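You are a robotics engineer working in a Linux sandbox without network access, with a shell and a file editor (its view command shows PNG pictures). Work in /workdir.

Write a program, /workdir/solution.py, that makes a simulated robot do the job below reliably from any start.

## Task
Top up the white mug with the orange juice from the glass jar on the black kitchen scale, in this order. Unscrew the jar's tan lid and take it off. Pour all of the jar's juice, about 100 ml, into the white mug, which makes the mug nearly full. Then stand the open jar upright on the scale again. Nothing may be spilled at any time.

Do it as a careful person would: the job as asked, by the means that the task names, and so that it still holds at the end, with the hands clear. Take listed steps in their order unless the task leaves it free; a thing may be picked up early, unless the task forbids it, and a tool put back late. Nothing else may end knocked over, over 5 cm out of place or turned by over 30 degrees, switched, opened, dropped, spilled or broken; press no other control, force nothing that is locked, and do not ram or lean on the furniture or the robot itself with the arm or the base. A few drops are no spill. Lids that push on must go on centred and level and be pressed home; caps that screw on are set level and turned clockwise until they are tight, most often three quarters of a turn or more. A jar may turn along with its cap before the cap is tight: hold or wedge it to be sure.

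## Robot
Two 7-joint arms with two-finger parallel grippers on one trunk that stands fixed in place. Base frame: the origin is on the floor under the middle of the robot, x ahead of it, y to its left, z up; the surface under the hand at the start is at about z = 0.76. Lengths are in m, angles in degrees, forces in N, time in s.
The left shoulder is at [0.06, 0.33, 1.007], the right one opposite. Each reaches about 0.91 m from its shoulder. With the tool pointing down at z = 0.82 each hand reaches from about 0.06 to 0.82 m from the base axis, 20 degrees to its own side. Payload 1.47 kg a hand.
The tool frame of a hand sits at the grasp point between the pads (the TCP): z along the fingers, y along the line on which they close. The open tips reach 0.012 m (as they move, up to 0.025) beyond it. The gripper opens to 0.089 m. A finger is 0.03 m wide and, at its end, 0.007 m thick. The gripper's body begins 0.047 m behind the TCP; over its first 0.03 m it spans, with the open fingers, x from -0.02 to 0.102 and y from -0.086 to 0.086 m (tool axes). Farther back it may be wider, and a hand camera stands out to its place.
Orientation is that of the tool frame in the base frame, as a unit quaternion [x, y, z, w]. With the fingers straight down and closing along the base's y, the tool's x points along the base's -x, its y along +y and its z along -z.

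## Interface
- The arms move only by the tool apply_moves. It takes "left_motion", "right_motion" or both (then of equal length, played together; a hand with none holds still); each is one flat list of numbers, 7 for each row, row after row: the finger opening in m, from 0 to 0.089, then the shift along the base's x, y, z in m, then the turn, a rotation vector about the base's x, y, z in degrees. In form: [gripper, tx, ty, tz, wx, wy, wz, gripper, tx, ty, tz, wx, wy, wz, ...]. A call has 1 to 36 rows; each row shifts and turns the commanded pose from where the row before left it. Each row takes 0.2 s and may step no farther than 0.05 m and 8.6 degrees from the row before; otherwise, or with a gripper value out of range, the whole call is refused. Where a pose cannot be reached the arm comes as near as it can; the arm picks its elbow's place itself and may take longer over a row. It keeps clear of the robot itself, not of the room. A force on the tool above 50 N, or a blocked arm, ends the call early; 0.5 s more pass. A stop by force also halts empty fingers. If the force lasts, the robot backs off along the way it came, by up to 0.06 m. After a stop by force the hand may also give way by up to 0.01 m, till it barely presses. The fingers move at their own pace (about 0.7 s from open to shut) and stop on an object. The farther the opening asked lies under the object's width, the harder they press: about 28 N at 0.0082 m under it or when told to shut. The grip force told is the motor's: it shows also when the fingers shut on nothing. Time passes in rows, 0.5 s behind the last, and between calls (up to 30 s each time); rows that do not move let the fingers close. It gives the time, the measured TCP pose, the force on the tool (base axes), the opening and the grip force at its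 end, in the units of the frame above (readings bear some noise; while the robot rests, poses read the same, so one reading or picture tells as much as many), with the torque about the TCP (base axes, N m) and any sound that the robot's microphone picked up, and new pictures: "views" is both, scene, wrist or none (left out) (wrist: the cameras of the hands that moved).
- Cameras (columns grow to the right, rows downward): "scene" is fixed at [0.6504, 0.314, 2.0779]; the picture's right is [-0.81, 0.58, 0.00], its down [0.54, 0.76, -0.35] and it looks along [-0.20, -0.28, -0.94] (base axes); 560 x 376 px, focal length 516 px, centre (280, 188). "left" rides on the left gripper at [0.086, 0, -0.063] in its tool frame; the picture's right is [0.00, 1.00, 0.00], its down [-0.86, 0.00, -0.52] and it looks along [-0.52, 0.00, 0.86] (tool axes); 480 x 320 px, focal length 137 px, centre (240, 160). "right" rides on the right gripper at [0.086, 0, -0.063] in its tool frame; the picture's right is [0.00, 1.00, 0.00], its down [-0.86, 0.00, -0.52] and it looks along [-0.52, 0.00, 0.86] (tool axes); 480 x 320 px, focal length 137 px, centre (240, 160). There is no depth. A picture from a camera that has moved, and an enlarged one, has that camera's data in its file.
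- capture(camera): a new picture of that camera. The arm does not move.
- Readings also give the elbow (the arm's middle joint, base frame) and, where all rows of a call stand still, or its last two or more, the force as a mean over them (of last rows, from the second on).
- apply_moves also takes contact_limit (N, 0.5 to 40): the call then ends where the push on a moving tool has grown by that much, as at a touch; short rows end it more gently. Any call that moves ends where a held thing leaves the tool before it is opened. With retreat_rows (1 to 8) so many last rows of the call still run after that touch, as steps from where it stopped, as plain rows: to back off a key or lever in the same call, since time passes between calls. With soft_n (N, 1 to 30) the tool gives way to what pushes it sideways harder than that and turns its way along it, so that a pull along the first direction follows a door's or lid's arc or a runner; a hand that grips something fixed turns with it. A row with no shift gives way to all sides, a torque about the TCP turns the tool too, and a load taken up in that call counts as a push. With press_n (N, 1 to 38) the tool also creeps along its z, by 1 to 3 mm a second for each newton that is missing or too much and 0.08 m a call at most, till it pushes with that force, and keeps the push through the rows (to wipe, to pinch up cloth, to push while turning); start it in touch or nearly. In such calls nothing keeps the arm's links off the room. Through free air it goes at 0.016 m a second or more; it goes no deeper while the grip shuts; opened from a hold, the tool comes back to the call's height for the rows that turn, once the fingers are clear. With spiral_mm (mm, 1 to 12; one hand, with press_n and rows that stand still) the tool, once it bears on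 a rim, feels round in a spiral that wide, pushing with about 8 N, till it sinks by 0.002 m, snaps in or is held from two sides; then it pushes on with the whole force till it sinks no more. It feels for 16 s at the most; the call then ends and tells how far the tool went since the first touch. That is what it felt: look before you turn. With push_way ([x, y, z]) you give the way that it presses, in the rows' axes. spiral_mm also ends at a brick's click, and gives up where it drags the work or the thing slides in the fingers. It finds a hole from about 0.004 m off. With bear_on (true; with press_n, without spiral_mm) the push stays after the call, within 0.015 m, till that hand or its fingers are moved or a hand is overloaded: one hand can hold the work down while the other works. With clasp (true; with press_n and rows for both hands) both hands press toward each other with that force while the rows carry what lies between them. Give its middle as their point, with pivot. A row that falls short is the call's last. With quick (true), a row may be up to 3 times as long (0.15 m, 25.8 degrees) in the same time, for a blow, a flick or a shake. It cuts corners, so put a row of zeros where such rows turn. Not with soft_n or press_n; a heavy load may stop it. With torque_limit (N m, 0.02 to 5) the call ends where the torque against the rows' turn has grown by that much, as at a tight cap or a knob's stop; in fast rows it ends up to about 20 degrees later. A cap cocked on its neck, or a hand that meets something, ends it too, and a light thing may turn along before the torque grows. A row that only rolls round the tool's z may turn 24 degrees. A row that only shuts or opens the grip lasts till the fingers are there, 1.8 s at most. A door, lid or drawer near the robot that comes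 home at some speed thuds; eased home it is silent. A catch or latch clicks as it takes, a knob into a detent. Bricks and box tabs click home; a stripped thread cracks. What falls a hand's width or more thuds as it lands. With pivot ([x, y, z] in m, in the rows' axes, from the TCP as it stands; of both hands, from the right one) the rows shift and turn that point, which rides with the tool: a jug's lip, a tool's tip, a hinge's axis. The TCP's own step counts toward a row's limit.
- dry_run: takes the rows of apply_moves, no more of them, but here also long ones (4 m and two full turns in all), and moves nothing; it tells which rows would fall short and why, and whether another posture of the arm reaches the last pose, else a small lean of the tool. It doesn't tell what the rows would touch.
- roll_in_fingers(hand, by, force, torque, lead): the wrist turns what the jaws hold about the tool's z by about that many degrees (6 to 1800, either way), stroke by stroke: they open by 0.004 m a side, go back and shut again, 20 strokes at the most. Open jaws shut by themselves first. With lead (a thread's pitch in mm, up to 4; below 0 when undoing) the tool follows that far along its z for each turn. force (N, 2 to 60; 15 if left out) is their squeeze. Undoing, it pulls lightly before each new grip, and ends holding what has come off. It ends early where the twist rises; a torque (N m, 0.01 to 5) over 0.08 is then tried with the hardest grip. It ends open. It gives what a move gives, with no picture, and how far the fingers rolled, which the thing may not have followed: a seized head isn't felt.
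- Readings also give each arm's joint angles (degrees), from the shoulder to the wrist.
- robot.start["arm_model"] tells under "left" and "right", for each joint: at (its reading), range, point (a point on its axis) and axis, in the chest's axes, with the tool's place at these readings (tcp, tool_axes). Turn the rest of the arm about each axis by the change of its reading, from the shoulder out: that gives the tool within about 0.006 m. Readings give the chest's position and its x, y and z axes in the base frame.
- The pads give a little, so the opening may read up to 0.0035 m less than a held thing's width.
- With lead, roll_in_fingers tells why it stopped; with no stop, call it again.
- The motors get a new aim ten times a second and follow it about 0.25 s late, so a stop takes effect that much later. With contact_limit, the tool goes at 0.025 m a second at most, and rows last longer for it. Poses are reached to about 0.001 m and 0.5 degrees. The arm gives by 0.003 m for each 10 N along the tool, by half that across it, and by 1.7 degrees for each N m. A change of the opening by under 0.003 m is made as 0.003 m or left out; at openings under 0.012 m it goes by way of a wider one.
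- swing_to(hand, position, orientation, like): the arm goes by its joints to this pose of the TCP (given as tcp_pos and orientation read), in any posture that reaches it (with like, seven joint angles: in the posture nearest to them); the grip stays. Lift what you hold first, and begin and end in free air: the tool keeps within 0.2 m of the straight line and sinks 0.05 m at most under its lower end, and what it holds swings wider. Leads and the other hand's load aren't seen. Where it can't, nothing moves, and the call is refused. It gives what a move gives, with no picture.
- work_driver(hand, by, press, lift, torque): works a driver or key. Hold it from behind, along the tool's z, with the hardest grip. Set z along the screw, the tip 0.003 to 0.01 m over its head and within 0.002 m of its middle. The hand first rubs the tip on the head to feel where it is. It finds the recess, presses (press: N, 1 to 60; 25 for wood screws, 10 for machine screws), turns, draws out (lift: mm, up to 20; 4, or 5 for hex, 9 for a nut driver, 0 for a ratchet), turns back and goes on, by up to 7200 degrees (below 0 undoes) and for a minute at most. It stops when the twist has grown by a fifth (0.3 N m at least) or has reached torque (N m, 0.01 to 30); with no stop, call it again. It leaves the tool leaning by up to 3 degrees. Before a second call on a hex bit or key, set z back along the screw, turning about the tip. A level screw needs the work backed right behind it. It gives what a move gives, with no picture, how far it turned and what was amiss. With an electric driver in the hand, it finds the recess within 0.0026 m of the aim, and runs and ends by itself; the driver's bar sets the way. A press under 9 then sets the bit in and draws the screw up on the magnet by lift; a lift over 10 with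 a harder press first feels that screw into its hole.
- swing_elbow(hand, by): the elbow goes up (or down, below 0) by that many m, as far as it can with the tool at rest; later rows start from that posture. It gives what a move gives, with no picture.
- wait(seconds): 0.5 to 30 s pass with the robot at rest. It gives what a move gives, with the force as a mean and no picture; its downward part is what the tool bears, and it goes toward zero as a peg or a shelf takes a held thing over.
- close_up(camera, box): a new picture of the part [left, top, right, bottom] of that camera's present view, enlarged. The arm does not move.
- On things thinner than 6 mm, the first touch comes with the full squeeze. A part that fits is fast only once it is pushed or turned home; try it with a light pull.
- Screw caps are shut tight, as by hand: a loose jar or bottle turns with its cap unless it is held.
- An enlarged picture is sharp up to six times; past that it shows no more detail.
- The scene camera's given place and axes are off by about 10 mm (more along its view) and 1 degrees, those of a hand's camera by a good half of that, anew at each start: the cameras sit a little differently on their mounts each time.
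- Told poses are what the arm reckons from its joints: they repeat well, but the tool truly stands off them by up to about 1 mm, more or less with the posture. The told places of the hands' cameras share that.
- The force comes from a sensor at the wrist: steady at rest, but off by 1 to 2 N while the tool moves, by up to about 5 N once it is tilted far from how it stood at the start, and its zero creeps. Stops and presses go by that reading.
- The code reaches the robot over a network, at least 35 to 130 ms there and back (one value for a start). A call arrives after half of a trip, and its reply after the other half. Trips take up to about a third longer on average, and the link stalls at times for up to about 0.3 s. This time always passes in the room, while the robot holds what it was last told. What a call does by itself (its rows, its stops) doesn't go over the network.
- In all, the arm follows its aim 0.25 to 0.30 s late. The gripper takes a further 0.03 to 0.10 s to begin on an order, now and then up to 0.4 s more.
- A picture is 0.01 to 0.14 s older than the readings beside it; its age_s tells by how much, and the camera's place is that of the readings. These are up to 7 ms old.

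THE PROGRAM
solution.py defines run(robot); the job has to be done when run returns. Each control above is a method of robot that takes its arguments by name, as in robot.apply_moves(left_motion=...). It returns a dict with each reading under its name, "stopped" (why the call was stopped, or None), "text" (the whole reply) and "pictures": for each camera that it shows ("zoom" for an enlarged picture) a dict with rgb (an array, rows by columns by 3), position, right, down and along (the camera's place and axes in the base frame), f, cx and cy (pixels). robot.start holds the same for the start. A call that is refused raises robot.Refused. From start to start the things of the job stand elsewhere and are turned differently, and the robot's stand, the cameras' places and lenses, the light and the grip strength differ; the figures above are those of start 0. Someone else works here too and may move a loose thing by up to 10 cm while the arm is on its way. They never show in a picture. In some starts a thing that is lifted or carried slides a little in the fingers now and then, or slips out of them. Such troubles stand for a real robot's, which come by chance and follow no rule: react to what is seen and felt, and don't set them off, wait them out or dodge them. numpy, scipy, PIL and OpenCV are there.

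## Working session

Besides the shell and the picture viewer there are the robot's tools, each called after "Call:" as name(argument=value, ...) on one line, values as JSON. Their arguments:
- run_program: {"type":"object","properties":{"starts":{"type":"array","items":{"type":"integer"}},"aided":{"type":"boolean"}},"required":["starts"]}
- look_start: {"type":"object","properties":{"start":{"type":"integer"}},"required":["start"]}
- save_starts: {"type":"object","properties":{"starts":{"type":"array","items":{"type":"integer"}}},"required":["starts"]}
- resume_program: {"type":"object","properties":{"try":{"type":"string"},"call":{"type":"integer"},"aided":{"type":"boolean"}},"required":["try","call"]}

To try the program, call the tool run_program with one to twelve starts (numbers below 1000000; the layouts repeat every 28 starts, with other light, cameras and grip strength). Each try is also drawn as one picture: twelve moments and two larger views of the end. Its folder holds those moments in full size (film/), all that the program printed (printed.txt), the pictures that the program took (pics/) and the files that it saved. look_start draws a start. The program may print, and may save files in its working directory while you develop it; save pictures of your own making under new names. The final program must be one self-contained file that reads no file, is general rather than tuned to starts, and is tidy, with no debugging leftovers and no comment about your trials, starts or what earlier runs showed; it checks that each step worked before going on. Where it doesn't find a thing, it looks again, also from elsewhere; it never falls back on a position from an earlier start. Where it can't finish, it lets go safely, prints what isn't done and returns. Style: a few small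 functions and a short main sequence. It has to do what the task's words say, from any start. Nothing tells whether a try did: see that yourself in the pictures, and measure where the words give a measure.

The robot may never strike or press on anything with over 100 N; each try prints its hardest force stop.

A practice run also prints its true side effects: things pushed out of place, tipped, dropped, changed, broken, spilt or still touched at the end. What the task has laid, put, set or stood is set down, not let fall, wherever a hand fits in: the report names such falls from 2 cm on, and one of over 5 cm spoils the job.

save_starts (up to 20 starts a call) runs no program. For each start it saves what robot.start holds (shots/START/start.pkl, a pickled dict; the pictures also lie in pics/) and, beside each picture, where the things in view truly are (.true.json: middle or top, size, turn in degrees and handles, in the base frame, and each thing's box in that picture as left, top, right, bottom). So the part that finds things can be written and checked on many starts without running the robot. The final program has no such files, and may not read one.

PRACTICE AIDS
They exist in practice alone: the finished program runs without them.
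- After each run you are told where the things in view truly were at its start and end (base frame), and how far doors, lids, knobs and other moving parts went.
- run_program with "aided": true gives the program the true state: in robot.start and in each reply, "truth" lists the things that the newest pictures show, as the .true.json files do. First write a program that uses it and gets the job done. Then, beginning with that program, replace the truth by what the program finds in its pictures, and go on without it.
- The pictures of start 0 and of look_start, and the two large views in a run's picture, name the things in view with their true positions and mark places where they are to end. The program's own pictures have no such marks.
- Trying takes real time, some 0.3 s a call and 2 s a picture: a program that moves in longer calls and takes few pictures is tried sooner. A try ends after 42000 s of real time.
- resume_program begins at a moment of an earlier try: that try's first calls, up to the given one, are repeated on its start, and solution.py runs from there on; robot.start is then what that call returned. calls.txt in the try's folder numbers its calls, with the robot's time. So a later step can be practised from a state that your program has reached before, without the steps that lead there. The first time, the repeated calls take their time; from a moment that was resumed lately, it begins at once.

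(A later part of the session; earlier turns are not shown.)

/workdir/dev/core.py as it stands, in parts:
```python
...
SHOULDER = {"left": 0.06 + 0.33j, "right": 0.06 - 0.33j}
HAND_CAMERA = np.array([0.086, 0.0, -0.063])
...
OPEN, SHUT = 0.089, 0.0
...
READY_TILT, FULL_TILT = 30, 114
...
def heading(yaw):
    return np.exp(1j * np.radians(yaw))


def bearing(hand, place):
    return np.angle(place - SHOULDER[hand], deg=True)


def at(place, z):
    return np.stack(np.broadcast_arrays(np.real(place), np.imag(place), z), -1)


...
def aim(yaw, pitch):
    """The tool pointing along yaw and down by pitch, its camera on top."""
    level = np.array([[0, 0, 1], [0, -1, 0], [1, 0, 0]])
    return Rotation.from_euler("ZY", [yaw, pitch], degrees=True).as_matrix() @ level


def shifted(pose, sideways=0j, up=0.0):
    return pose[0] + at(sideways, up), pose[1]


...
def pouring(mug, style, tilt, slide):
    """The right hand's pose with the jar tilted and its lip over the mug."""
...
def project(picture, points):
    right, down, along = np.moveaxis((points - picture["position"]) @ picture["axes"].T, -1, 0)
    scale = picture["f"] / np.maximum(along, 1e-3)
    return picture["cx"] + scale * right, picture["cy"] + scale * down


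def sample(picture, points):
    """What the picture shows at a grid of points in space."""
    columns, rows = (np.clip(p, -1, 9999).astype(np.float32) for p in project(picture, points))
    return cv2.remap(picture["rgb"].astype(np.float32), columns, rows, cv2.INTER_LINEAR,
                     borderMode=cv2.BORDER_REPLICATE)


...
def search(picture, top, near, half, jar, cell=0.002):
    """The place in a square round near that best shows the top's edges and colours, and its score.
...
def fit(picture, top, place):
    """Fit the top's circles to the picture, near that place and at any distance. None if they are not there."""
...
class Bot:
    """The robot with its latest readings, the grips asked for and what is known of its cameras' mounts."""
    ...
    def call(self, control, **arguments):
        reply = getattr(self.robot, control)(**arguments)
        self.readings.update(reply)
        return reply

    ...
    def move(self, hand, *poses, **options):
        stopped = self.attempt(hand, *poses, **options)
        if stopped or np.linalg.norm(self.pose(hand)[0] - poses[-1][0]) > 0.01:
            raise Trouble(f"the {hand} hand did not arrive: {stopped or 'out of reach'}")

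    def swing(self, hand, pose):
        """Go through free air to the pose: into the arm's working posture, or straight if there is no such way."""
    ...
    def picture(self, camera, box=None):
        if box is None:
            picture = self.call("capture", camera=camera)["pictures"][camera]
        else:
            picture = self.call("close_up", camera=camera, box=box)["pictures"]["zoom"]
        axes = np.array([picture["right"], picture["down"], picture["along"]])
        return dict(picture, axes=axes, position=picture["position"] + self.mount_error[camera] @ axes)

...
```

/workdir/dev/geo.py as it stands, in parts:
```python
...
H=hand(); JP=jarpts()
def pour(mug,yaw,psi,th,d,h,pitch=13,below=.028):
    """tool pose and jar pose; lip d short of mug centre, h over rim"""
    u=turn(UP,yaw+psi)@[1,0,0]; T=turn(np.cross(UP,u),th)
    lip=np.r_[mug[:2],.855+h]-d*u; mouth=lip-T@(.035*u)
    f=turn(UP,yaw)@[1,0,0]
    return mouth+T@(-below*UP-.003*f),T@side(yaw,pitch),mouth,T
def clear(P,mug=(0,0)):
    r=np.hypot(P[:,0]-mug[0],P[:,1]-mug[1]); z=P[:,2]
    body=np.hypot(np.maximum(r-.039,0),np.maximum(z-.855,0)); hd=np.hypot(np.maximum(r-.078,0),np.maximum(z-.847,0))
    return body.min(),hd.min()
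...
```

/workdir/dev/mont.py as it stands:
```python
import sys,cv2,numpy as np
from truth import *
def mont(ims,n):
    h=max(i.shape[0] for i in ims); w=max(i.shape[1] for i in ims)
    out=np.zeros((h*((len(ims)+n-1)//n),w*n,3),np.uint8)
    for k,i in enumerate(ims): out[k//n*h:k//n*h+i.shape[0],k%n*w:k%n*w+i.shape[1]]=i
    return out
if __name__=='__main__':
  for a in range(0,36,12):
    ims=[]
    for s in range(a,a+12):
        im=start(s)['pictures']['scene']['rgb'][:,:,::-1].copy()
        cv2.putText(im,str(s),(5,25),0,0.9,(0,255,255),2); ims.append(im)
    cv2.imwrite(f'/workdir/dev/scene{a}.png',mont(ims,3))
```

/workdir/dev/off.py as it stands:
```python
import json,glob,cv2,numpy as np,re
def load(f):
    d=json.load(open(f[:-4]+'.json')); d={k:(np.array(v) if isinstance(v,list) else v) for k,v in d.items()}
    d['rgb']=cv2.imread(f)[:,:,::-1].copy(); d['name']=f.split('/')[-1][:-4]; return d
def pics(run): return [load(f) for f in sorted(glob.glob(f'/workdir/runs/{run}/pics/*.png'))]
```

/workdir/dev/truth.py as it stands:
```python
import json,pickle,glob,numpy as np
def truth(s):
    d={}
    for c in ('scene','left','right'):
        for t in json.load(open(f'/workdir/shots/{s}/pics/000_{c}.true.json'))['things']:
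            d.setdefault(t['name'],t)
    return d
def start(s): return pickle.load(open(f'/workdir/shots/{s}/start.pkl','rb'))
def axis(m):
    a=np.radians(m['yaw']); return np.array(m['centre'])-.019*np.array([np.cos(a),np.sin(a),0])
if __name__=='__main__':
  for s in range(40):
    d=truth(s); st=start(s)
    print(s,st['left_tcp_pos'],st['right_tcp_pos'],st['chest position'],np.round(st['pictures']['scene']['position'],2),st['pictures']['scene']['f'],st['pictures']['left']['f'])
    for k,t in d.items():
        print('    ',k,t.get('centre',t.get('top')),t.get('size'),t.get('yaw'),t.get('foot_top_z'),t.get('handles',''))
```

```bash
cd /workdir && ls runs | tr '\n' ' '; echo; cat dev/e8.py | head -80; echo; cat dev/e9.py | head -60
```

```text
003_start2 004_start8 005_start2 006_start22 007_start22 008_start22 009_start22 010_start22 011_start22 012_start22 013_start0 013_start1 013_start22 013_start4 014_start4 015_start4 016_start4 017_start4 018_start4 019_start4 020_start4 022_start4 023_start4 024_start0 024_start13 024_start22 024_start26 024_start6 024_start8 025_start26 025_start3 025_start6 025_start8 026_start26 026_start3 026_start39 026_start41 027_start10 027_start18 027_start20 027_start23 027_start27 027_start3 027_start59 027_start9 028_start20 029_start20 030_start20 031_start106 031_start112 031_start117 031_start121 031_start125 031_start130 031_start134 031_start138 032_start201 032_start202 032_start207 032_start208 032_start210 032_start211 032_start212 032_start213 032_start215 032_start217 032_start220 032_start221 
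def run(robot):
    b=B(robot); b.log=lambda *a:None
    jar=np.array(true(robot.start,'frosted glass jar')['centre']); mug=np.array(true(robot.start,'mug')['centre'])
    yaw=np.degrees(np.arctan2(jar[1]+.33,jar[0]-.06))-25
    b.go('left',(np.array([.42,.40,1.12]),down(100)),(np.array([jar[0]-.05,jar[1]+.15,1.08]),down(180+yaw)),step=.05,deg=8.5)
    R=side(yaw,13); f=side(yaw,0)[:,2]; g=np.r_[jar[:2],.824]-.003*f
    r=b.swing('right',g-.10*f+.12*UP,R,[50,55,0,90,-140,55,160])
    b.go('right',(g-.08*f+.015*UP,R))
    b.go('right',(g,R),step=.015)
    b.fingers('right',0.0)
    top=np.r_[jar[:2],.879]; Q=down(180+yaw)
    b.go('left',(top+.06*UP,Q)); b.go('left',(top,Q),step=.015); b.fingers('left',0.)
    for i in range(20):
        r=b.play('left',[[0,0,0,0.001,0,0,0]]*2+[[0]*7]*2)
        print(r['left_mean force'][2],r.get('heard'),end='; ')
        if r.get('heard') or (i>2 and r['left_mean force'][2]>-2): break
    b.go('left',(top+.07*UP,Q))
    spot=top+[-.06,.19,0]; spot[2]=.879-.842+.76
    b.go('left',(spot+.12*UP,Q),(spot+.012*UP,Q))
    r=b.go('left',(spot-.01*UP,Q),step=.004,contact_limit=3); print(r['left_tcp_pos'])
    b.fingers('left',.089); b.go('left',(spot+.2*UP,Q))
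    b.pic('right','open')

def pour(mug,yaw,psi,th,d,h,pitch=13,below=.028):
    u=turn(UP,yaw+psi)@[1,0,0]; T=turn(np.cross(UP,u),th)
    lip=np.r_[mug[:2],.855+h]-d*u; mouth=lip-T@(.035*u)
    f=turn(UP,yaw)@[1,0,0]
    return mouth+T@(-below*UP-.003*f),T@side(yaw,pitch)
def extra(r): return [(k,v) for k,v in r.items() if not k.startswith(('left','right','text','chest','truth','pictures','clock','stopped'))]
def run(robot):
    b=B(robot); b.log=lambda *a:None
    mug=np.array([.545,-.226]); beta=12; psi=PSI
    p,R=b.pose('right'); b.go('right',(p+.12*UP,R),step=.015)
    hs=lambda th:np.interp(th,[0,40,60,90,120],HS)
    ds=lambda th:np.interp(th,[0,40,60,90,120],DS)
    P=lambda th:pour(mug,beta-25+.1*th,psi,th,ds(th),hs(th))
    b.go('right',P(0),step=.02,deg=4)
    b.go('right',*[P(t) for t in np.linspace(5,T0,7)],deg=6)
    f0=b.play('right',[[0]*7]*4)['right_mean force']; t0=b.now['clock']
    r=b.play('right',b.rows('right',[P(t) for t in np.arange(T0+STEP,TE+.1,STEP)],.15,25),**({'quick':True} if STEP>8 else {}))
    print(r['clock']-t0,f0,extra(r)); b.pic('right','rmid')
    r=b.play('right',[[0]*7]*12); print(r['right_mean force'])
    b.pic('right','rlate')
    b.go('right',*[P(t) for t in np.linspace(TE,0,16)[1:]],deg=8.5)
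    b.go('right',(P(0)[0]+[0,-.12,0],P(0)[1]))
    b.pic('right','rend'); b.zoom('scene',np.r_[mug,.82],.09,'send')
```

```bash
cd /workdir/dev && cat > endr.py <<'E'
"""end pictures rectified to the table plane, pour direction to the right"""
import sys,glob,re,cv2,numpy as np
from mont import mont
from off import load
import core
from truth import truth,axis
ims=[]
for d in sorted(sum([glob.glob('/workdir/runs/'+p+'*') for p in sys.argv[1:]],[])):
    fs=sorted(glob.glob(d+'/pics/*_zoom.png'))
    if not fs: continue
    s=int(d.split('start')[-1]); T=truth(s%28); m=axis([t for k,t in T.items() if 'mug' in k][0]); mug=complex(*m[:2])
    p=load(fs[-1]); p['axes']=np.array([p['right'],p['down'],p['along']])
    pl,_=core.search(p,core.MUG,mug,.04,None); f=core.fit(p,core.MUG,pl); pl=f.place if f else pl
    log=open(d+'/log.txt').read()
    st=re.findall(r'<< pouring_style \((.*)\)',log); st=eval(st[-1]) if st else (-25,.15,45)
    est=re.findall(r'look right mug\n.*\n +fit mug \(np.complex128\((.*?)\)',log)
    way=core.heading(core.bearing('right',mug)+st[0]+st[1]*70+st[2])
    u=np.linspace(-.11,.11,300); G=pl+way*(u[None,:]-1j*u[:,None])
    im=core.sample(p,core.at(G,.76)).astype(np.uint8)[:,:,::-1].copy()
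    cv2.circle(im,(150,150),int(.039/.22*300),(0,255,0),1)
    t=d.split('/')[-1].replace('start','')
    if est: e=(complex(est[-1])-mug)/way; t+=' e %.0f %.0f'%(e.real*1e3,e.imag*1e3)
    cv2.putText(im,t,(3,16),0,.55,(0,255,255),2); cv2.putText(im,'D %.2f %s'%(abs(mug-core.SHOULDER['right']),st[1:]),(3,292),0,.5,(0,255,255),1); ims.append(im)
cv2.imwrite('/workdir/dev/z.png',mont(ims,min(5,len(ims))))
E
python endr.py 032_ 031_
```

```text
(no output)
```

View /workdir/dev/z.png

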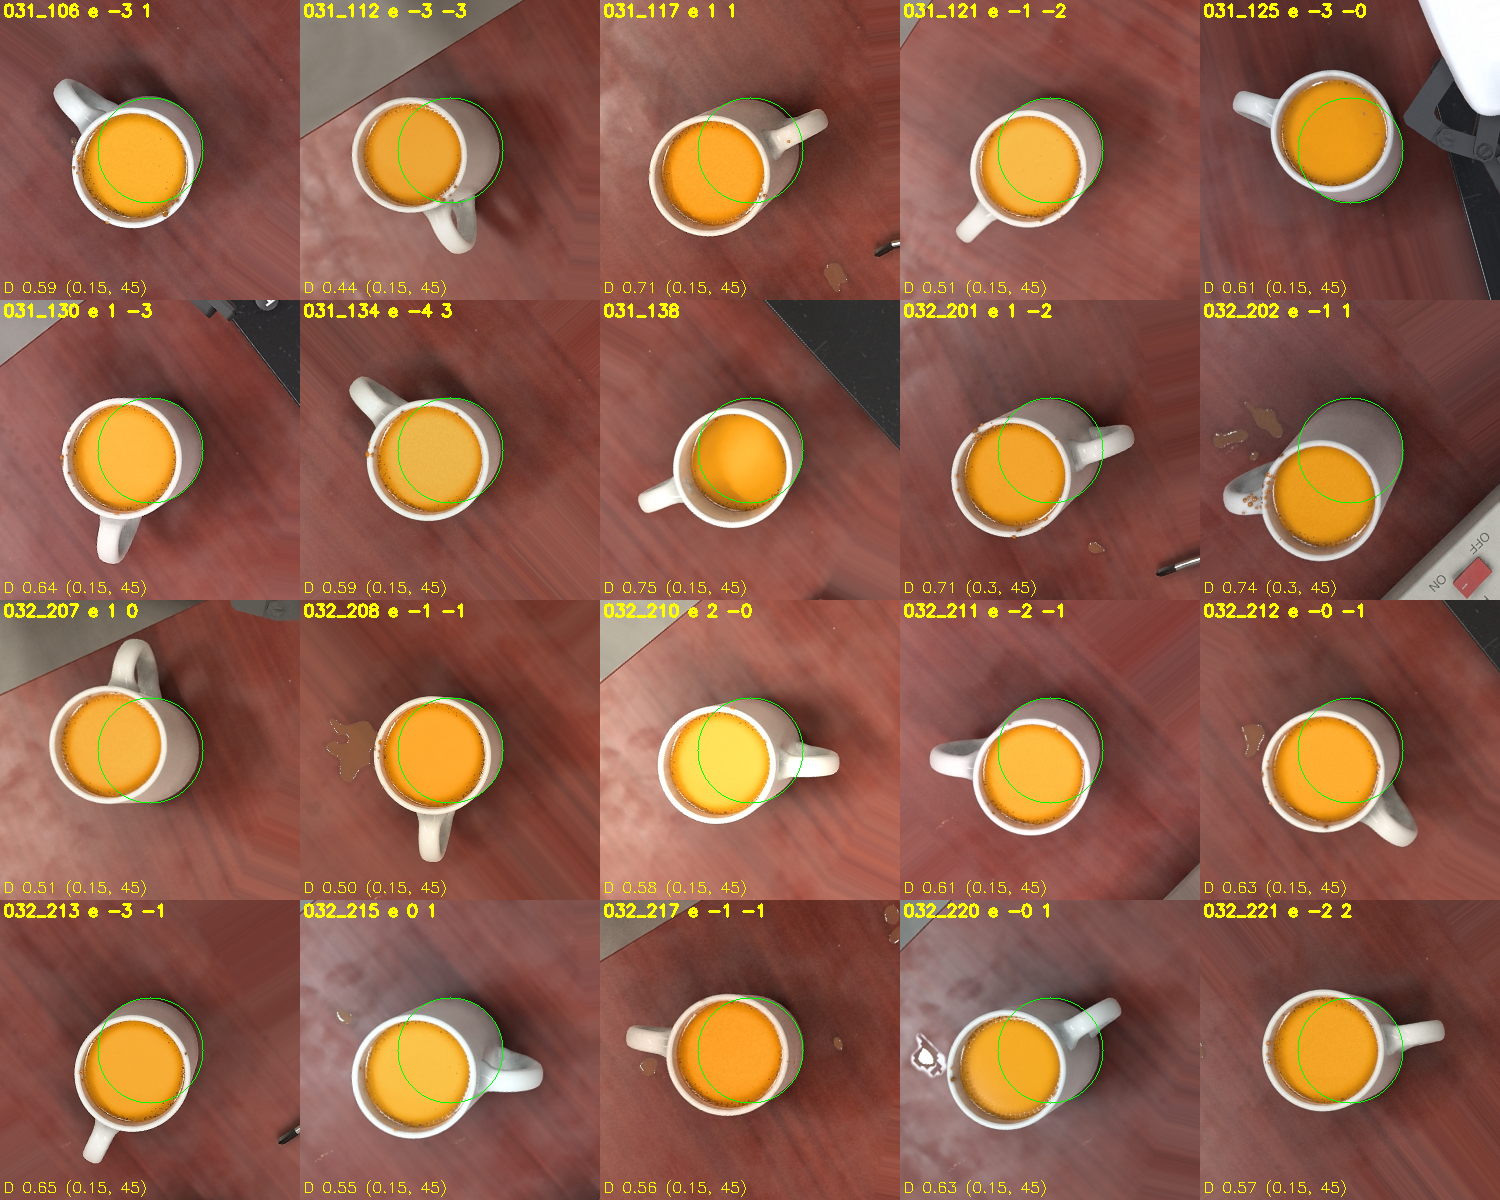

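```bash
cd /workdir && cat > dev/p1.py <<'E'

def extra(r): return [(k,v) for k,v in r.items() if not k.startswith(('left','right','text','chest','truth','pictures','clock','stopped'))]
def run(robot):
    bot=Bot(robot); bot.opening['right']=SHUT
    mug=MUGP; style=STYLE; slide=np.array(SLIDE)
    way=heading(bearing('right',mug)+style[0]+style[1]*70+style[2])
    # left camera from the left side of the stream
    d=-1j*way*heading(-10); yaw=np.angle(d,deg=True); R=aim(yaw,-12+0)
    R=aim(yaw,10)
    cam=at(mug-.015*way-.27*d,.99)
    try: bot.swing('left',(cam-R@HAND_CAMERA,R))
    except Trouble as t: print(t)
    def snap(n):
        pic=bot.picture('left'); c,r=project(pic,at(mug-.015*way,.85)); h=pic['f']*.1/.29
        z=bot.picture('left',[float(c-h),float(r-h),float(c+h),float(r+h)]); cv2.imwrite('s_%s.png'%n,z['rgb'][:,:,::-1])
    P=lambda t:pouring(mug,style,t,slide)
    ready,*sweep=[P(t) for t in np.linspace(READY_TILT,FULL_TILT,12)]
    bot.move("right", shifted(ready, up=0.015), ready, step=0.02); snap('0')
    bot.move("right", *sweep); snap('1')
    bot.call("wait", seconds=2); snap('2')
    bot.move("right", *sweep[-2:-5:-1]); snap('3')
    bot.move("right", *sweep[-5:-9:-1]); snap('4')
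    bot.move("right", *sweep[-9::-1], ready); snap('5')
    bot.move("right", shifted(P(0),up=.01)); snap('6')
E
(cat dev/core.py; echo "MUGP=0.5353-0.17j; STYLE=(-25,.15,45); SLIDE=[0,.0005,0]"; cat dev/p1.py) > solution.py
```

```text
(no output)
```

Call:
resume_program(try="032_start208", call=58)

```text
start 208: the program ran to its end; ended at 136 s after 22 calls; force stops 0; side effects: jar is still touched; picture: runs/033_start208/film.png
truly, at the start (base frame, m): frosted glass jar middle [0.628, 0.15, 0.815], turned -90.0 degrees; mug middle [0.548, -0.182, 0.807], turned -46.0 degrees; kitchen scale pan top [0.628, 0.15, 0.778], turned -90.0 degrees; lid middle [0.628, 0.15, 0.855], turned -90.0 degrees; kitchen scale tare button middle [0.524, 0.095, 0.779], slid to -0.0 (shut 0.0, open 0.002)
truly, at the end (base frame, m): frosted glass jar middle [0.503, -0.196, 0.938], turned -109.0 degrees; mug middle [0.548, -0.182, 0.807], turned -46.0 degrees; kitchen scale pan top [0.628, 0.15, 0.778], turned -90.0 degrees; kitchen scale tare button middle [0.524, 0.095, 0.779], slid to -0.0 (shut 0.0, open 0.002); test box switch middle [0.759, -0.2, 0.812], turned to -12.0 degrees (shut -12.0, open 12.0); kitchen scale middle [0.61, 0.15, 0.769], turned -90.0 degrees; front test outlet middle [0.767, -0.267, 0.801], slid to -0.0 (shut 0.0, open 0.0); black test button middle [0.79, -0.178, 0.812], slid to -0.0 (shut 0.0, open 0.002); red reset button middle [0.79, -0.217, 0.812], slid to -0.0 (shut 0.0, open 0.002); rear test outlet middle [0.821, -0.267, 0.801], slid to -0.0 (shut 0.0, open 0.0); cross screwdriver middle [0.75, 0.02, 0.775], turned -96.0 degrees; steel washer middle [0.83, -0.08, 0.761], turned -33.0 degrees; lid middle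 [0.594, 0.321, 0.773], turned -166.0 degrees
truly, parts that move: kitchen scale tare button slides from 0 (shut) to 2 (open) mm: -0 at the start, -0 to -0 on the way, -0 at the end; test box switch turns from -12 (shut) to 12 (open) degrees: -12 at the start, -12 to -12 on the way, -12 at the end; front test outlet slides from 0 (shut) to 0 (open) mm: -0 at the start, -0 to -0 on the way, -0 at the end; rear test outlet slides from 0 (shut) to 0 (open) mm: -0 at the start, -0 to -0 on the way, -0 at the end; red reset button slides from 0 (shut) to 2 (open) mm: -0 at the start, -0 to -0 on the way, -0 at the end; black test button slides from 0 (shut) to 2 (open) mm: -0 at the start, -0 to -0 on the way, -0 at the end
```

```bash
cd /workdir/dev && cat > sm.py <<'E'
import sys,glob,cv2
from mont import mont
ims=[]
for d in sorted(sum([glob.glob('/workdir/runs/'+p+'*') for p in sys.argv[2:]],[])):
  for f in sorted(glob.glob(d+'/s_*.png')):
    i=cv2.resize(cv2.imread(f),(340,340)); cv2.putText(i,d.split('/')[-1][:3]+' '+f.split('/s_')[-1][:-4],(3,18),0,.6,(0,255,255),2); ims.append(i)
cv2.imwrite('z.png',mont(ims,min(len(ims),int(sys.argv[1]))))
E
python sm.py 4 033_
```

```text
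(no output)
```

View /workdir/dev/z.png

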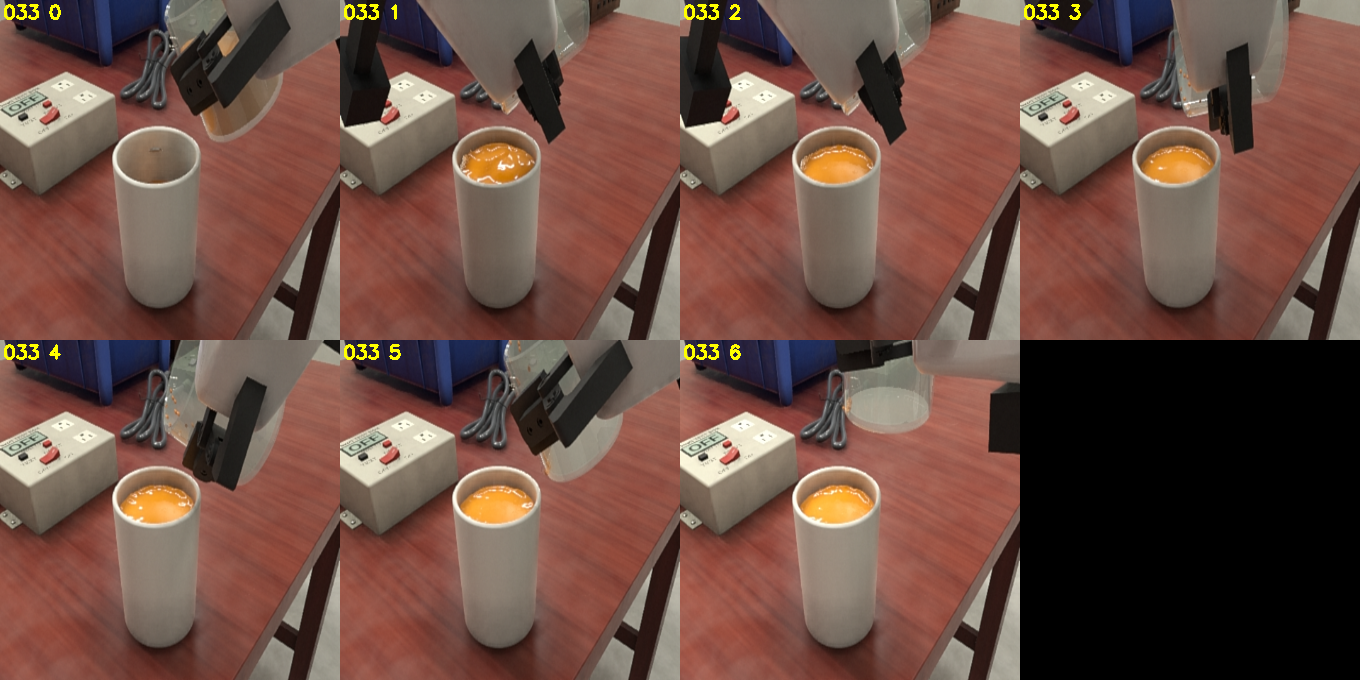

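```bash
cd /workdir && sed -e '/snap(.0.)/d' -e 's/    bot.move("right", \*sweep); snap(.1.)/    snap("1")/' -e '/"wait"/d' dev/p1.py > dev/p2.py && (cat dev/core.py; echo "MUGP=0.5353-0.17j; STYLE=(-25,.15,45); SLIDE=[0,.0005,0]"; cat dev/p2.py) > solution.py; tail -9 solution.py
```

```text
        pic=bot.picture('left'); c,r=project(pic,at(mug-.015*way,.85)); h=pic['f']*.1/.29
        z=bot.picture('left',[float(c-h),float(r-h),float(c+h),float(r+h)]); cv2.imwrite('s_%s.png'%n,z['rgb'][:,:,::-1])
    P=lambda t:pouring(mug,style,t,slide)
    ready,*sweep=[P(t) for t in np.linspace(READY_TILT,FULL_TILT,12)]
    snap("1")
    bot.move("right", *sweep[-2:-5:-1]); snap('3')
    bot.move("right", *sweep[-5:-9:-1]); snap('4')
    bot.move("right", *sweep[-9::-1], ready); snap('5')
    bot.move("right", shifted(P(0),up=.01)); snap('6')
```

Call:
resume_program(try="032_start208", call=63)

```text
start 208: the program ran to its end; ended at 134 s after 15 calls; force stops 0; side effects: jar is still touched; picture: runs/034_start208/film.png
truly, at the start (base frame, m): frosted glass jar middle [0.628, 0.15, 0.815], turned -90.0 degrees; mug middle [0.548, -0.182, 0.807], turned -46.0 degrees; kitchen scale pan top [0.628, 0.15, 0.778], turned -90.0 degrees; lid middle [0.628, 0.15, 0.855], turned -90.0 degrees; kitchen scale tare button middle [0.524, 0.095, 0.779], slid to -0.0 (shut 0.0, open 0.002)
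truly, at the end (base frame, m): frosted glass jar middle [0.503, -0.196, 0.935], turned -109.0 degrees; mug middle [0.548, -0.182, 0.807], turned -46.0 degrees; kitchen scale pan top [0.628, 0.15, 0.778], turned -90.0 degrees; kitchen scale tare button middle [0.524, 0.095, 0.779], slid to -0.0 (shut 0.0, open 0.002); test box switch middle [0.759, -0.2, 0.812], turned to -12.0 degrees (shut -12.0, open 12.0); kitchen scale middle [0.61, 0.15, 0.769], turned -90.0 degrees; front test outlet middle [0.767, -0.267, 0.801], slid to -0.0 (shut 0.0, open 0.0); black test button middle [0.79, -0.178, 0.812], slid to -0.0 (shut 0.0, open 0.002); red reset button middle [0.79, -0.217, 0.812], slid to -0.0 (shut 0.0, open 0.002); rear test outlet middle [0.821, -0.267, 0.801], slid to -0.0 (shut 0.0, open 0.0); cross screwdriver middle [0.75, 0.02, 0.775], turned -96.0 degrees; steel washer middle [0.83, -0.08, 0.761], turned -33.0 degrees; lid middle [0.594, 0.321, 0.773], turned -166.0 degrees
truly, parts that move: kitchen scale tare button slides from 0 (shut) to 2 (open) mm: -0 at the start, -0 to -0 on the way, -0 at the end; test box switch turns from -12 (shut) to 12 (open) degrees: -12 at the start, -12 to -12 on the way, -12 at the end; front test outlet slides from 0 (shut) to 0 (open) mm: -0 at the start, -0 to -0 on the way, -0 at the end; black test button slides from 0 (shut) to 2 (open) mm: -0 at the start, -0 to -0 on the way, -0 at the end; rear test outlet slides from 0 (shut) to 0 (open) mm: -0 at the start, -0 to -0 on the way, -0 at the end; red reset button slides from 0 (shut) to 2 (open) mm: -0 at the start, -0 to -0 on the way, -0 at the end
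```

```bash
cd /workdir/dev && python sm.py 5 034_
```

```text
(no output)
```

View /workdir/dev/z.png

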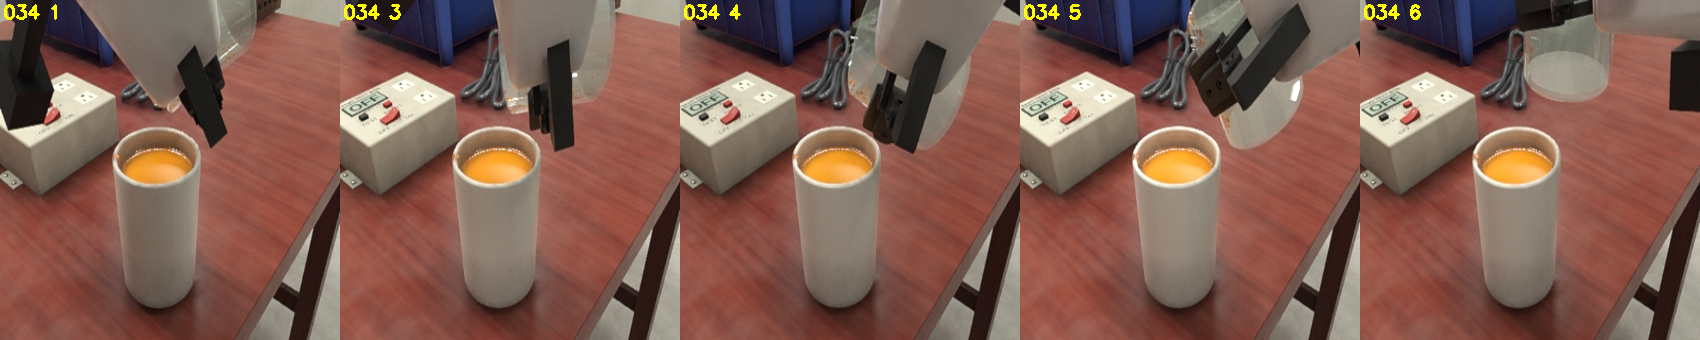

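```bash
cd /workdir && sed -e '/snap(.[3-6].)/d' dev/p2.py > dev/p3.py && (cat dev/core.py; echo "MUGP=0.5353-0.17j; STYLE=(-25,.15,45); SLIDE=[0,.0005,0]"; cat dev/p3.py) > solution.py
```

```text
(no output)
```

Call:
resume_program(try="032_start208", call=65)

```text
start 208: the program ran to its end; ended at 134 s after 3 calls; force stops 0; side effects: jar is still touched; picture: runs/035_start208/film.png
truly, at the start (base frame, m): frosted glass jar middle [0.628, 0.15, 0.815], turned -90.0 degrees; mug middle [0.548, -0.182, 0.807], turned -46.0 degrees; kitchen scale pan top [0.628, 0.15, 0.778], turned -90.0 degrees; lid middle [0.628, 0.15, 0.855], turned -90.0 degrees; kitchen scale tare button middle [0.524, 0.095, 0.779], slid to -0.0 (shut 0.0, open 0.002)
truly, at the end (base frame, m): frosted glass jar middle [0.503, -0.196, 0.934], turned -109.0 degrees; mug middle [0.548, -0.182, 0.807], turned -46.0 degrees; kitchen scale pan top [0.628, 0.15, 0.778], turned -90.0 degrees; kitchen scale tare button middle [0.524, 0.095, 0.779], slid to -0.0 (shut 0.0, open 0.002); test box switch middle [0.759, -0.2, 0.812], turned to -12.0 degrees (shut -12.0, open 12.0); kitchen scale middle [0.61, 0.15, 0.769], turned -90.0 degrees; front test outlet middle [0.767, -0.267, 0.801], slid to -0.0 (shut 0.0, open 0.0); black test button middle [0.79, -0.178, 0.812], slid to -0.0 (shut 0.0, open 0.002); red reset button middle [0.79, -0.217, 0.812], slid to -0.0 (shut 0.0, open 0.002); rear test outlet middle [0.821, -0.267, 0.801], slid to -0.0 (shut 0.0, open 0.0); cross screwdriver middle [0.75, 0.02, 0.775], turned -96.0 degrees; steel washer middle [0.83, -0.08, 0.761], turned -33.0 degrees; lid middle [0.594, 0.321, 0.773], turned -166.0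 degrees
truly, parts that move: kitchen scale tare button slides from 0 (shut) to 2 (open) mm: -0 at the start, -0 to -0 on the way, -0 at the end; test box switch turns from -12 (shut) to 12 (open) degrees: -12 at the start, -12 to -12 on the way, -12 at the end; front test outlet slides from 0 (shut) to 0 (open) mm: -0 at the start, -0 to -0 on the way, -0 at the end; rear test outlet slides from 0 (shut) to 0 (open) mm: -0 at the start, -0 to -0 on the way, -0 at the end; black test button slides from 0 (shut) to 2 (open) mm: -0 at the start, -0 to -0 on the way, -0 at the end; red reset button slides from 0 (shut) to 2 (open) mm: -0 at the start, -0 to -0 on the way, -0 at the end
```

```bash
cd /workdir/dev && python - <<'E'
import cv2
from mont import mont
a=cv2.resize(cv2.imread('../runs/035_start208/s_1.png'),(376,376))
b=cv2.imread('../runs/032_start208/film/09_126s.png'); c=cv2.imread('../runs/032_start208/film/10_140s.png')
print(b.shape)
cv2.imwrite('z.png',mont([a,b,c],3))
E
```

```text
(400, 640, 3)
```

View /workdir/dev/z.png

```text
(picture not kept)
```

```bash
cd /workdir; grep -ril "spil" runs --include=*.txt | head; for d in runs/032_*; do s=${d##*start}; echo -n "$s: "; grep -n dry_run $d/calls.txt | tail -1 | cut -d: -f2 | tr '\n' ' '; grep -A2 "look right mug" $d/log.txt | grep fit | tail -1 | cut -c1-50 | tr '\n' ' '; grep "<< jar_slide" $d/log.txt | tail -1 | tr '\n' ' '; grep "<< pouring_style" $d/log.txt | tail -1; done; cat dev/geo.py | head -50
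```

```text
runs/031_start138/printed.txt
201: 59 118.1 s dry_run    fit mug (np.complex128(0.7237-0.0626j), array([ << jar_slide [ 0.0004  0.0003 -0.0006] << pouring_style (-25, 0.3, 45)
202: 68 131.7 s dry_run    fit mug (np.complex128(0.7926-0.2691j), array([ << jar_slide [-0.0004  0.0002  0.0006] << pouring_style (-25, 0.3, 45)
207: 58 118.5 s dry_run    fit mug (np.complex128(0.474-0.0393j), array([  << jar_slide [-0.0002 -0.0002 -0.0006] << pouring_style (-25, 0.15, 45)
208: 57 113.9 s dry_run    fit mug (np.complex128(0.5353-0.17j), array([ 0 << jar_slide [-0.      0.0005  0.    ] << pouring_style (-25, 0.15, 45)
210: 58 113.2 s dry_run    fit mug (np.complex128(0.6015-0.1291j), array([ << jar_slide [-0.0018  0.0001 -0.007 ] << pouring_style (-25, 0.15, 45)
211: 58 117.9 s dry_run    fit mug (np.complex128(0.6482-0.1906j), array([ << jar_slide [-0.0034 -0.0001 -0.0075] << pouring_style (-25, 0.15, 45)
212: 58 118.8 s dry_run    fit mug (np.complex128(0.6498-0.1092j), array([ << jar_slide [ 0.0004  0.0002 -0.0003] << pouring_style (-25, 0.15, 45)
213: 59 115.5 s dry_run    fit mug (np.complex128(0.6725-0.1133j), array([ << jar_slide [ 0.0004 -0.0001 -0.0009] << pouring_style (-25, 0.15, 45)
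215: 58 116.8 s dry_run    fit mug (np.complex128(0.5843-0.164j), array([  << jar_slide [-0.0001  0.0003 -0.0007] << pouring_style (-25, 0.15, 45)
217: 58 119.0 s dry_run    fit mug (np.complex128(0.5527-0.0665j), array([ << jar_slide [-0.0001 -0.0002 -0.0003] << pouring_style (-25, 0.15, 45)
220: 67 127.8 s dry_run    fit mug (np.complex128(0.6695-0.1738j), array([ << jar_slide [-0.0003  0.0005  0.    ] << pouring_style (-25, 0.15, 45)
221: 58 115.5 s dry_run    fit mug (np.complex128(0.5863-0.1087j), array([ << jar_slide [-0.0013 -0.0003 -0.0031] << pouring_style (-25, 0.15, 45)
from lib import *
import kin
def box(x,y,z,s=.004):
    g=[np.linspace(a,b,max(2,int(abs(b-a)/s)+1)) for a,b in (x,y,z)]
    return np.stack(np.meshgrid(*g),-1).reshape(-1,3)
def link(a,b,hx,r):
    out=[]
    for t in np.linspace(0,1,10):
        y,z=np.array(a)*(1-t)+np.array(b)*t; out.append(box((-hx,hx),(y-r,y+r),(z-r,z+r),.006))
    return np.vstack(out)
def hand(w=.07):
    h=w/2
    f=np.vstack([box((-.015,.015),(h,h+.008),(-.022,.020)),box((-.008,.008),(h,h+.014),(-.02,.012)),link((h+.008,-.02),(h+.014,-.03),.016,.006),link((h+.012,-.03),(h+.04,-.055),.009,.007),link((h+.04,-.055),(.05,-.085),.008,.007)])
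    f=np.vstack([f,f*[1,-1,1]])
    body=np.vstack([box((-.021-k*.0018,.021+k*.0018),(-.048,.048),(-.05-k*.01,-.05-k*.01-.001),.008) for k in range(10)])
    a=np.linspace(0,6.28,24); fl=np.vstack([np.c_[.04*np.cos(a),.04*np.sin(a),0*a+z] for z in np.arange(-.28,-.14,.01)])
    return dict(finger=f,body=np.vstack([body,fl]),cam=box((.072,.108),(-.013,.013),(-.1,-.058)),pod=box((-.054,-.03),(-.017,.017),(-.121,-.083)))
def jarpts():
    a=np.linspace(0,2*np.pi,48); return np.vstack([np.c_[.035*np.cos(a),.035*np.sin(a),0*a+z] for z in np.arange(-.074,.001,.002)])
H=hand(); JP=jarpts()
def pour(mug,yaw,psi,th,d,h,pitch=13,below=.028):
    """tool pose and jar pose; lip d short of mug centre, h over rim"""
    u=turn(UP,yaw+psi)@[1,0,0]; T=turn(np.cross(UP,u),th)
    lip=np.r_[mug[:2],.855+h]-d*u; mouth=lip-T@(.035*u)
    f=turn(UP,yaw)@[1,0,0]
    return mouth+T@(-below*UP-.003*f),T@side(yaw,pitch),mouth,T
def clear(P,mug=(0,0)):
    r=np.hypot(P[:,0]-mug[0],P[:,1]-mug[1]); z=P[:,2]
    body=np.hypot(np.maximum(r-.039,0),np.maximum(z-.855,0)); hd=np.hypot(np.maximum(r-.078,0),np.maximum(z-.847,0))
    return body.min(),hd.min()
if __name__=='__main__':
  for psi in (0,30,45,60,90):
    print('psi',psi)
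    for th in (40,50,60,70,80,90,100,110,120,130):
        o=[]
        for d in (.022,.015):
            need={}
            for k in ('jar','finger','cam','body','pod'):
                for h in np.arange(0,.1,.001):
                    p,R,m,T=pour((0,0),0,psi,th,d,h)
                    if k=='jar': c=clear(JP@T.T+m)[0]
                    else: c=min(clear(H[k]@R.T+p))
                    if c>=.006: break
                need[k]=int(round(h*1000))
            o.append(need)
        print('  ',th,o)
```

```bash
cd /workdir/dev && cat > g3.py <<'E'
from geo import *
for psi in (45,55):
  for d in (.014,.006,-.004,-.014):
    o=[]
    for th in (30,40,50,60,70,80,90,100,114):
        need=[]
        for k in ('jar','finger','cam'):
            for h in np.arange(0,.12,.001):
                p,R,m,T=pour((0,0),0,psi,th,d,h,below=.030)
                c=clear(JP@T.T+m)[0] if k=='jar' else min(clear(H[k]@R.T+p))
                if c>0.001: break
            need.append(int(round(h*1000)))
        o.append('%d:%d/%d/%d'%(th,*need))
    print(psi,d,' '.join(o))
E
python g3.py
```

```text
45 0.014 30:45/43/0 40:32/34/0 50:22/29/0 60:16/23/0 70:10/18/0 80:6/14/0 90:1/11/0 100:1/7/0 114:1/2/0
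45 0.006 30:59/46/0 40:41/39/0 50:29/32/0 60:20/26/0 70:13/20/0 80:7/14/0 90:1/11/0 100:1/7/0 114:1/2/0
45 -0.004 30:66/46/0 40:53/42/0 50:37/37/0 60:26/29/0 70:17/21/0 80:9/14/0 90:1/11/0 100:1/7/0 114:1/2/0
45 -0.014 30:66/46/0 40:58/42/0 50:46/37/0 60:32/30/0 70:21/23/0 80:11/15/0 90:1/11/0 100:1/7/0 114:1/2/0
55 0.014 30:45/48/0 40:32/41/0 50:22/32/0 60:16/26/0 70:10/21/0 80:6/17/0 90:1/13/0 100:1/9/0 114:1/4/0
55 0.006 30:59/48/0 40:41/44/0 50:29/37/0 60:20/30/0 70:13/23/0 80:7/17/0 90:1/13/0 100:1/9/0 114:1/4/0
55 -0.004 30:66/48/0 40:53/44/0 50:37/39/0 60:26/33/0 70:17/25/0 80:9/17/0 90:1/13/0 100:1/9/0 114:1/4/0
55 -0.014 30:66/48/0 40:58/44/0 50:46/39/0 60:32/33/0 70:21/26/0 80:11/18/0 90:1/13/0 100:1/9/0 114:1/4/0
```

```bash
cd /workdir/dev && for d in ../runs/00[7-9]_* ../runs/01[0-2]_* ../runs/01[4-9]_* ../runs/02[0-3]_*; do echo -n "${d##*/}: "; grep -h -E "^(PSI|DS|HS|T0|STEP|D=|[A-Z]+=.*STEP)" $d/solution.py | tr '\n' ' ' | cut -c1-170; ls $d | grep -E "send|end" | tr '\n' ' '; echo; done
cat > weir.py <<'E'
import numpy as np
R,H=.0315,.069
g=np.linspace(-R,R,61); X,Y=np.meshgrid(g,g); M=X**2+Y**2<=R*R; X=X[M]; dA=np.pi*R*R/len(X)
def vol(th,h):   # liquid under the level h over the lip
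    t=np.radians(th); c=max(np.cos(t),1e-3); z=np.linspace(-H,0,70)
    return ((z[None]*np.cos(t)+(R-X[:,None])*np.sin(t))<h).mean(1).sum()*dA*H
def sim(tl,V=100e-6,hs=None,ds=None):
    t=np.arange(0,len(tl)*.2+.5,.01); th=np.interp(t,np.arange(len(tl))*.2,tl)
    k=np.ones(15)/15; th=np.convolve(np.r_[[th[0]]*14,th],k,'valid'); out=[]
    for a in th:
        lo,hi=-.06,.04
        for _ in range(12):
            m=(lo+hi)/2
            if vol(a,m)>V: hi=m
            else: lo=m
        h=max(lo,0); s=np.linspace(0,h,12); w=2*np.sqrt(np.clip(2*R*s/np.sin(np.radians(a))-(s/np.sin(np.radians(a)))**2,0,None))
        Q=.6*np.trapezoid(w*np.sqrt(2*9.81*(h-s)),s); V=max(V-Q*.01,0); out.append((a,h,Q,V))
    return np.array(out)
if __name__=='__main__':
  for name,tl in dict(now=np.linspace(30,114,12),fast=[30,40,53,63,70,77,85,93,101,108,114],mid=[30,38.5,47,55.5,64,71,77,84,92,100,108,114]).items():
    for V in (90e-6,110e-6):
        o=sim(tl,V); i=o[:,1].argmax()
        print(name,V,'low-head ml %.2f'%(1e4*o[(o[:,1]<.005)&(o[:,0]<75),2].sum()),'peak h %.1f at %.0f Q %.0f'%(o[i,1]*1e3,o[i,0],o[i,2]*1e6),' h:',' '.join('%d:%.0f'%(a,1e3*np.interp(a,o[:,0],o[:,1])) for a in range(45,100,5)))
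E
python weir.py
```

```text
007_start22: 
008_start22: 
009_start22: 
010_start22: 
011_start22: rend.pkl rend.png send.pkl send.png 
012_start22: 
014_start4: 
015_start4: rend.pkl rend.png send.pkl send.png 
016_start4: PSI=45;T0=38;TE=110;STEP=8;HS=[.11,.045,.03,.018,.015];DS=[.02,.02,.02,.02,.02] 
rend.pkl rend.png send.pkl send.png 
017_start4: PSI=45;T0=38;TE=110;STEP=8;HS=[.11,.045,.032,.022,.02];DS=[.01,.008,.008,.008,.008] 
rend.pkl rend.png send.pkl send.png 
018_start4: PSI=45;T0=38;TE=110;STEP=8;HS=[.11,.045,.034,.026,.024];DS=[.0,-.002,-.002,.0,.0] 
rend.pkl rend.png send.pkl send.png 
019_start4: PSI=45;T0=38;TE=110;STEP=8;HS=[.11,.048,.037,.028,.026];DS=[-.01,-.012,-.012,-.01,-.01] 
rend.pkl rend.png send.pkl send.png 
020_start4: PSI=45;T0=38;TE=110;STEP=8;HS=[.11,.052,.042,.03,.028];DS=[-.02,-.022,-.022,-.02,-.02] 
rend.pkl rend.png send.pkl send.png 
022_start4: 
023_start4: end_mug.png 
now 9e-05 low-head ml 0.86 peak h 13.8 at 86 Q 91  h: 45:0 50:0 55:2 60:6 65:9 70:11 75:13 80:13 85:14 90:14 95:13
now 0.00011 low-head ml 0.87 peak h 14.5 at 82 Q 101  h: 45:0 50:2 55:6 60:9 65:12 70:13 75:14 80:14 85:14 90:14 95:14
fast 9e-05 low-head ml 0.63 peak h 14.0 at 89 Q 94  h: 45:0 50:0 55:2 60:6 65:9 70:11 75:12 80:13 85:14 90:14 95:13
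fast 0.00011 low-head ml 0.45 peak h 14.5 at 90 Q 101  h: 45:0 50:2 55:6 60:10 65:12 70:13 75:14 80:14 85:14 90:14 95:14
mid 9e-05 low-head ml 0.73 peak h 13.6 at 90 Q 89  h: 45:0 50:0 55:2 60:6 65:9 70:11 75:12 80:13 85:13 90:14 95:13
mid 0.00011 low-head ml 0.67 peak h 13.8 at 88 Q 92  h: 45:0 50:2 55:6 60:9 65:12 70:13 75:13 80:14 85:14 90:14 95:13
```

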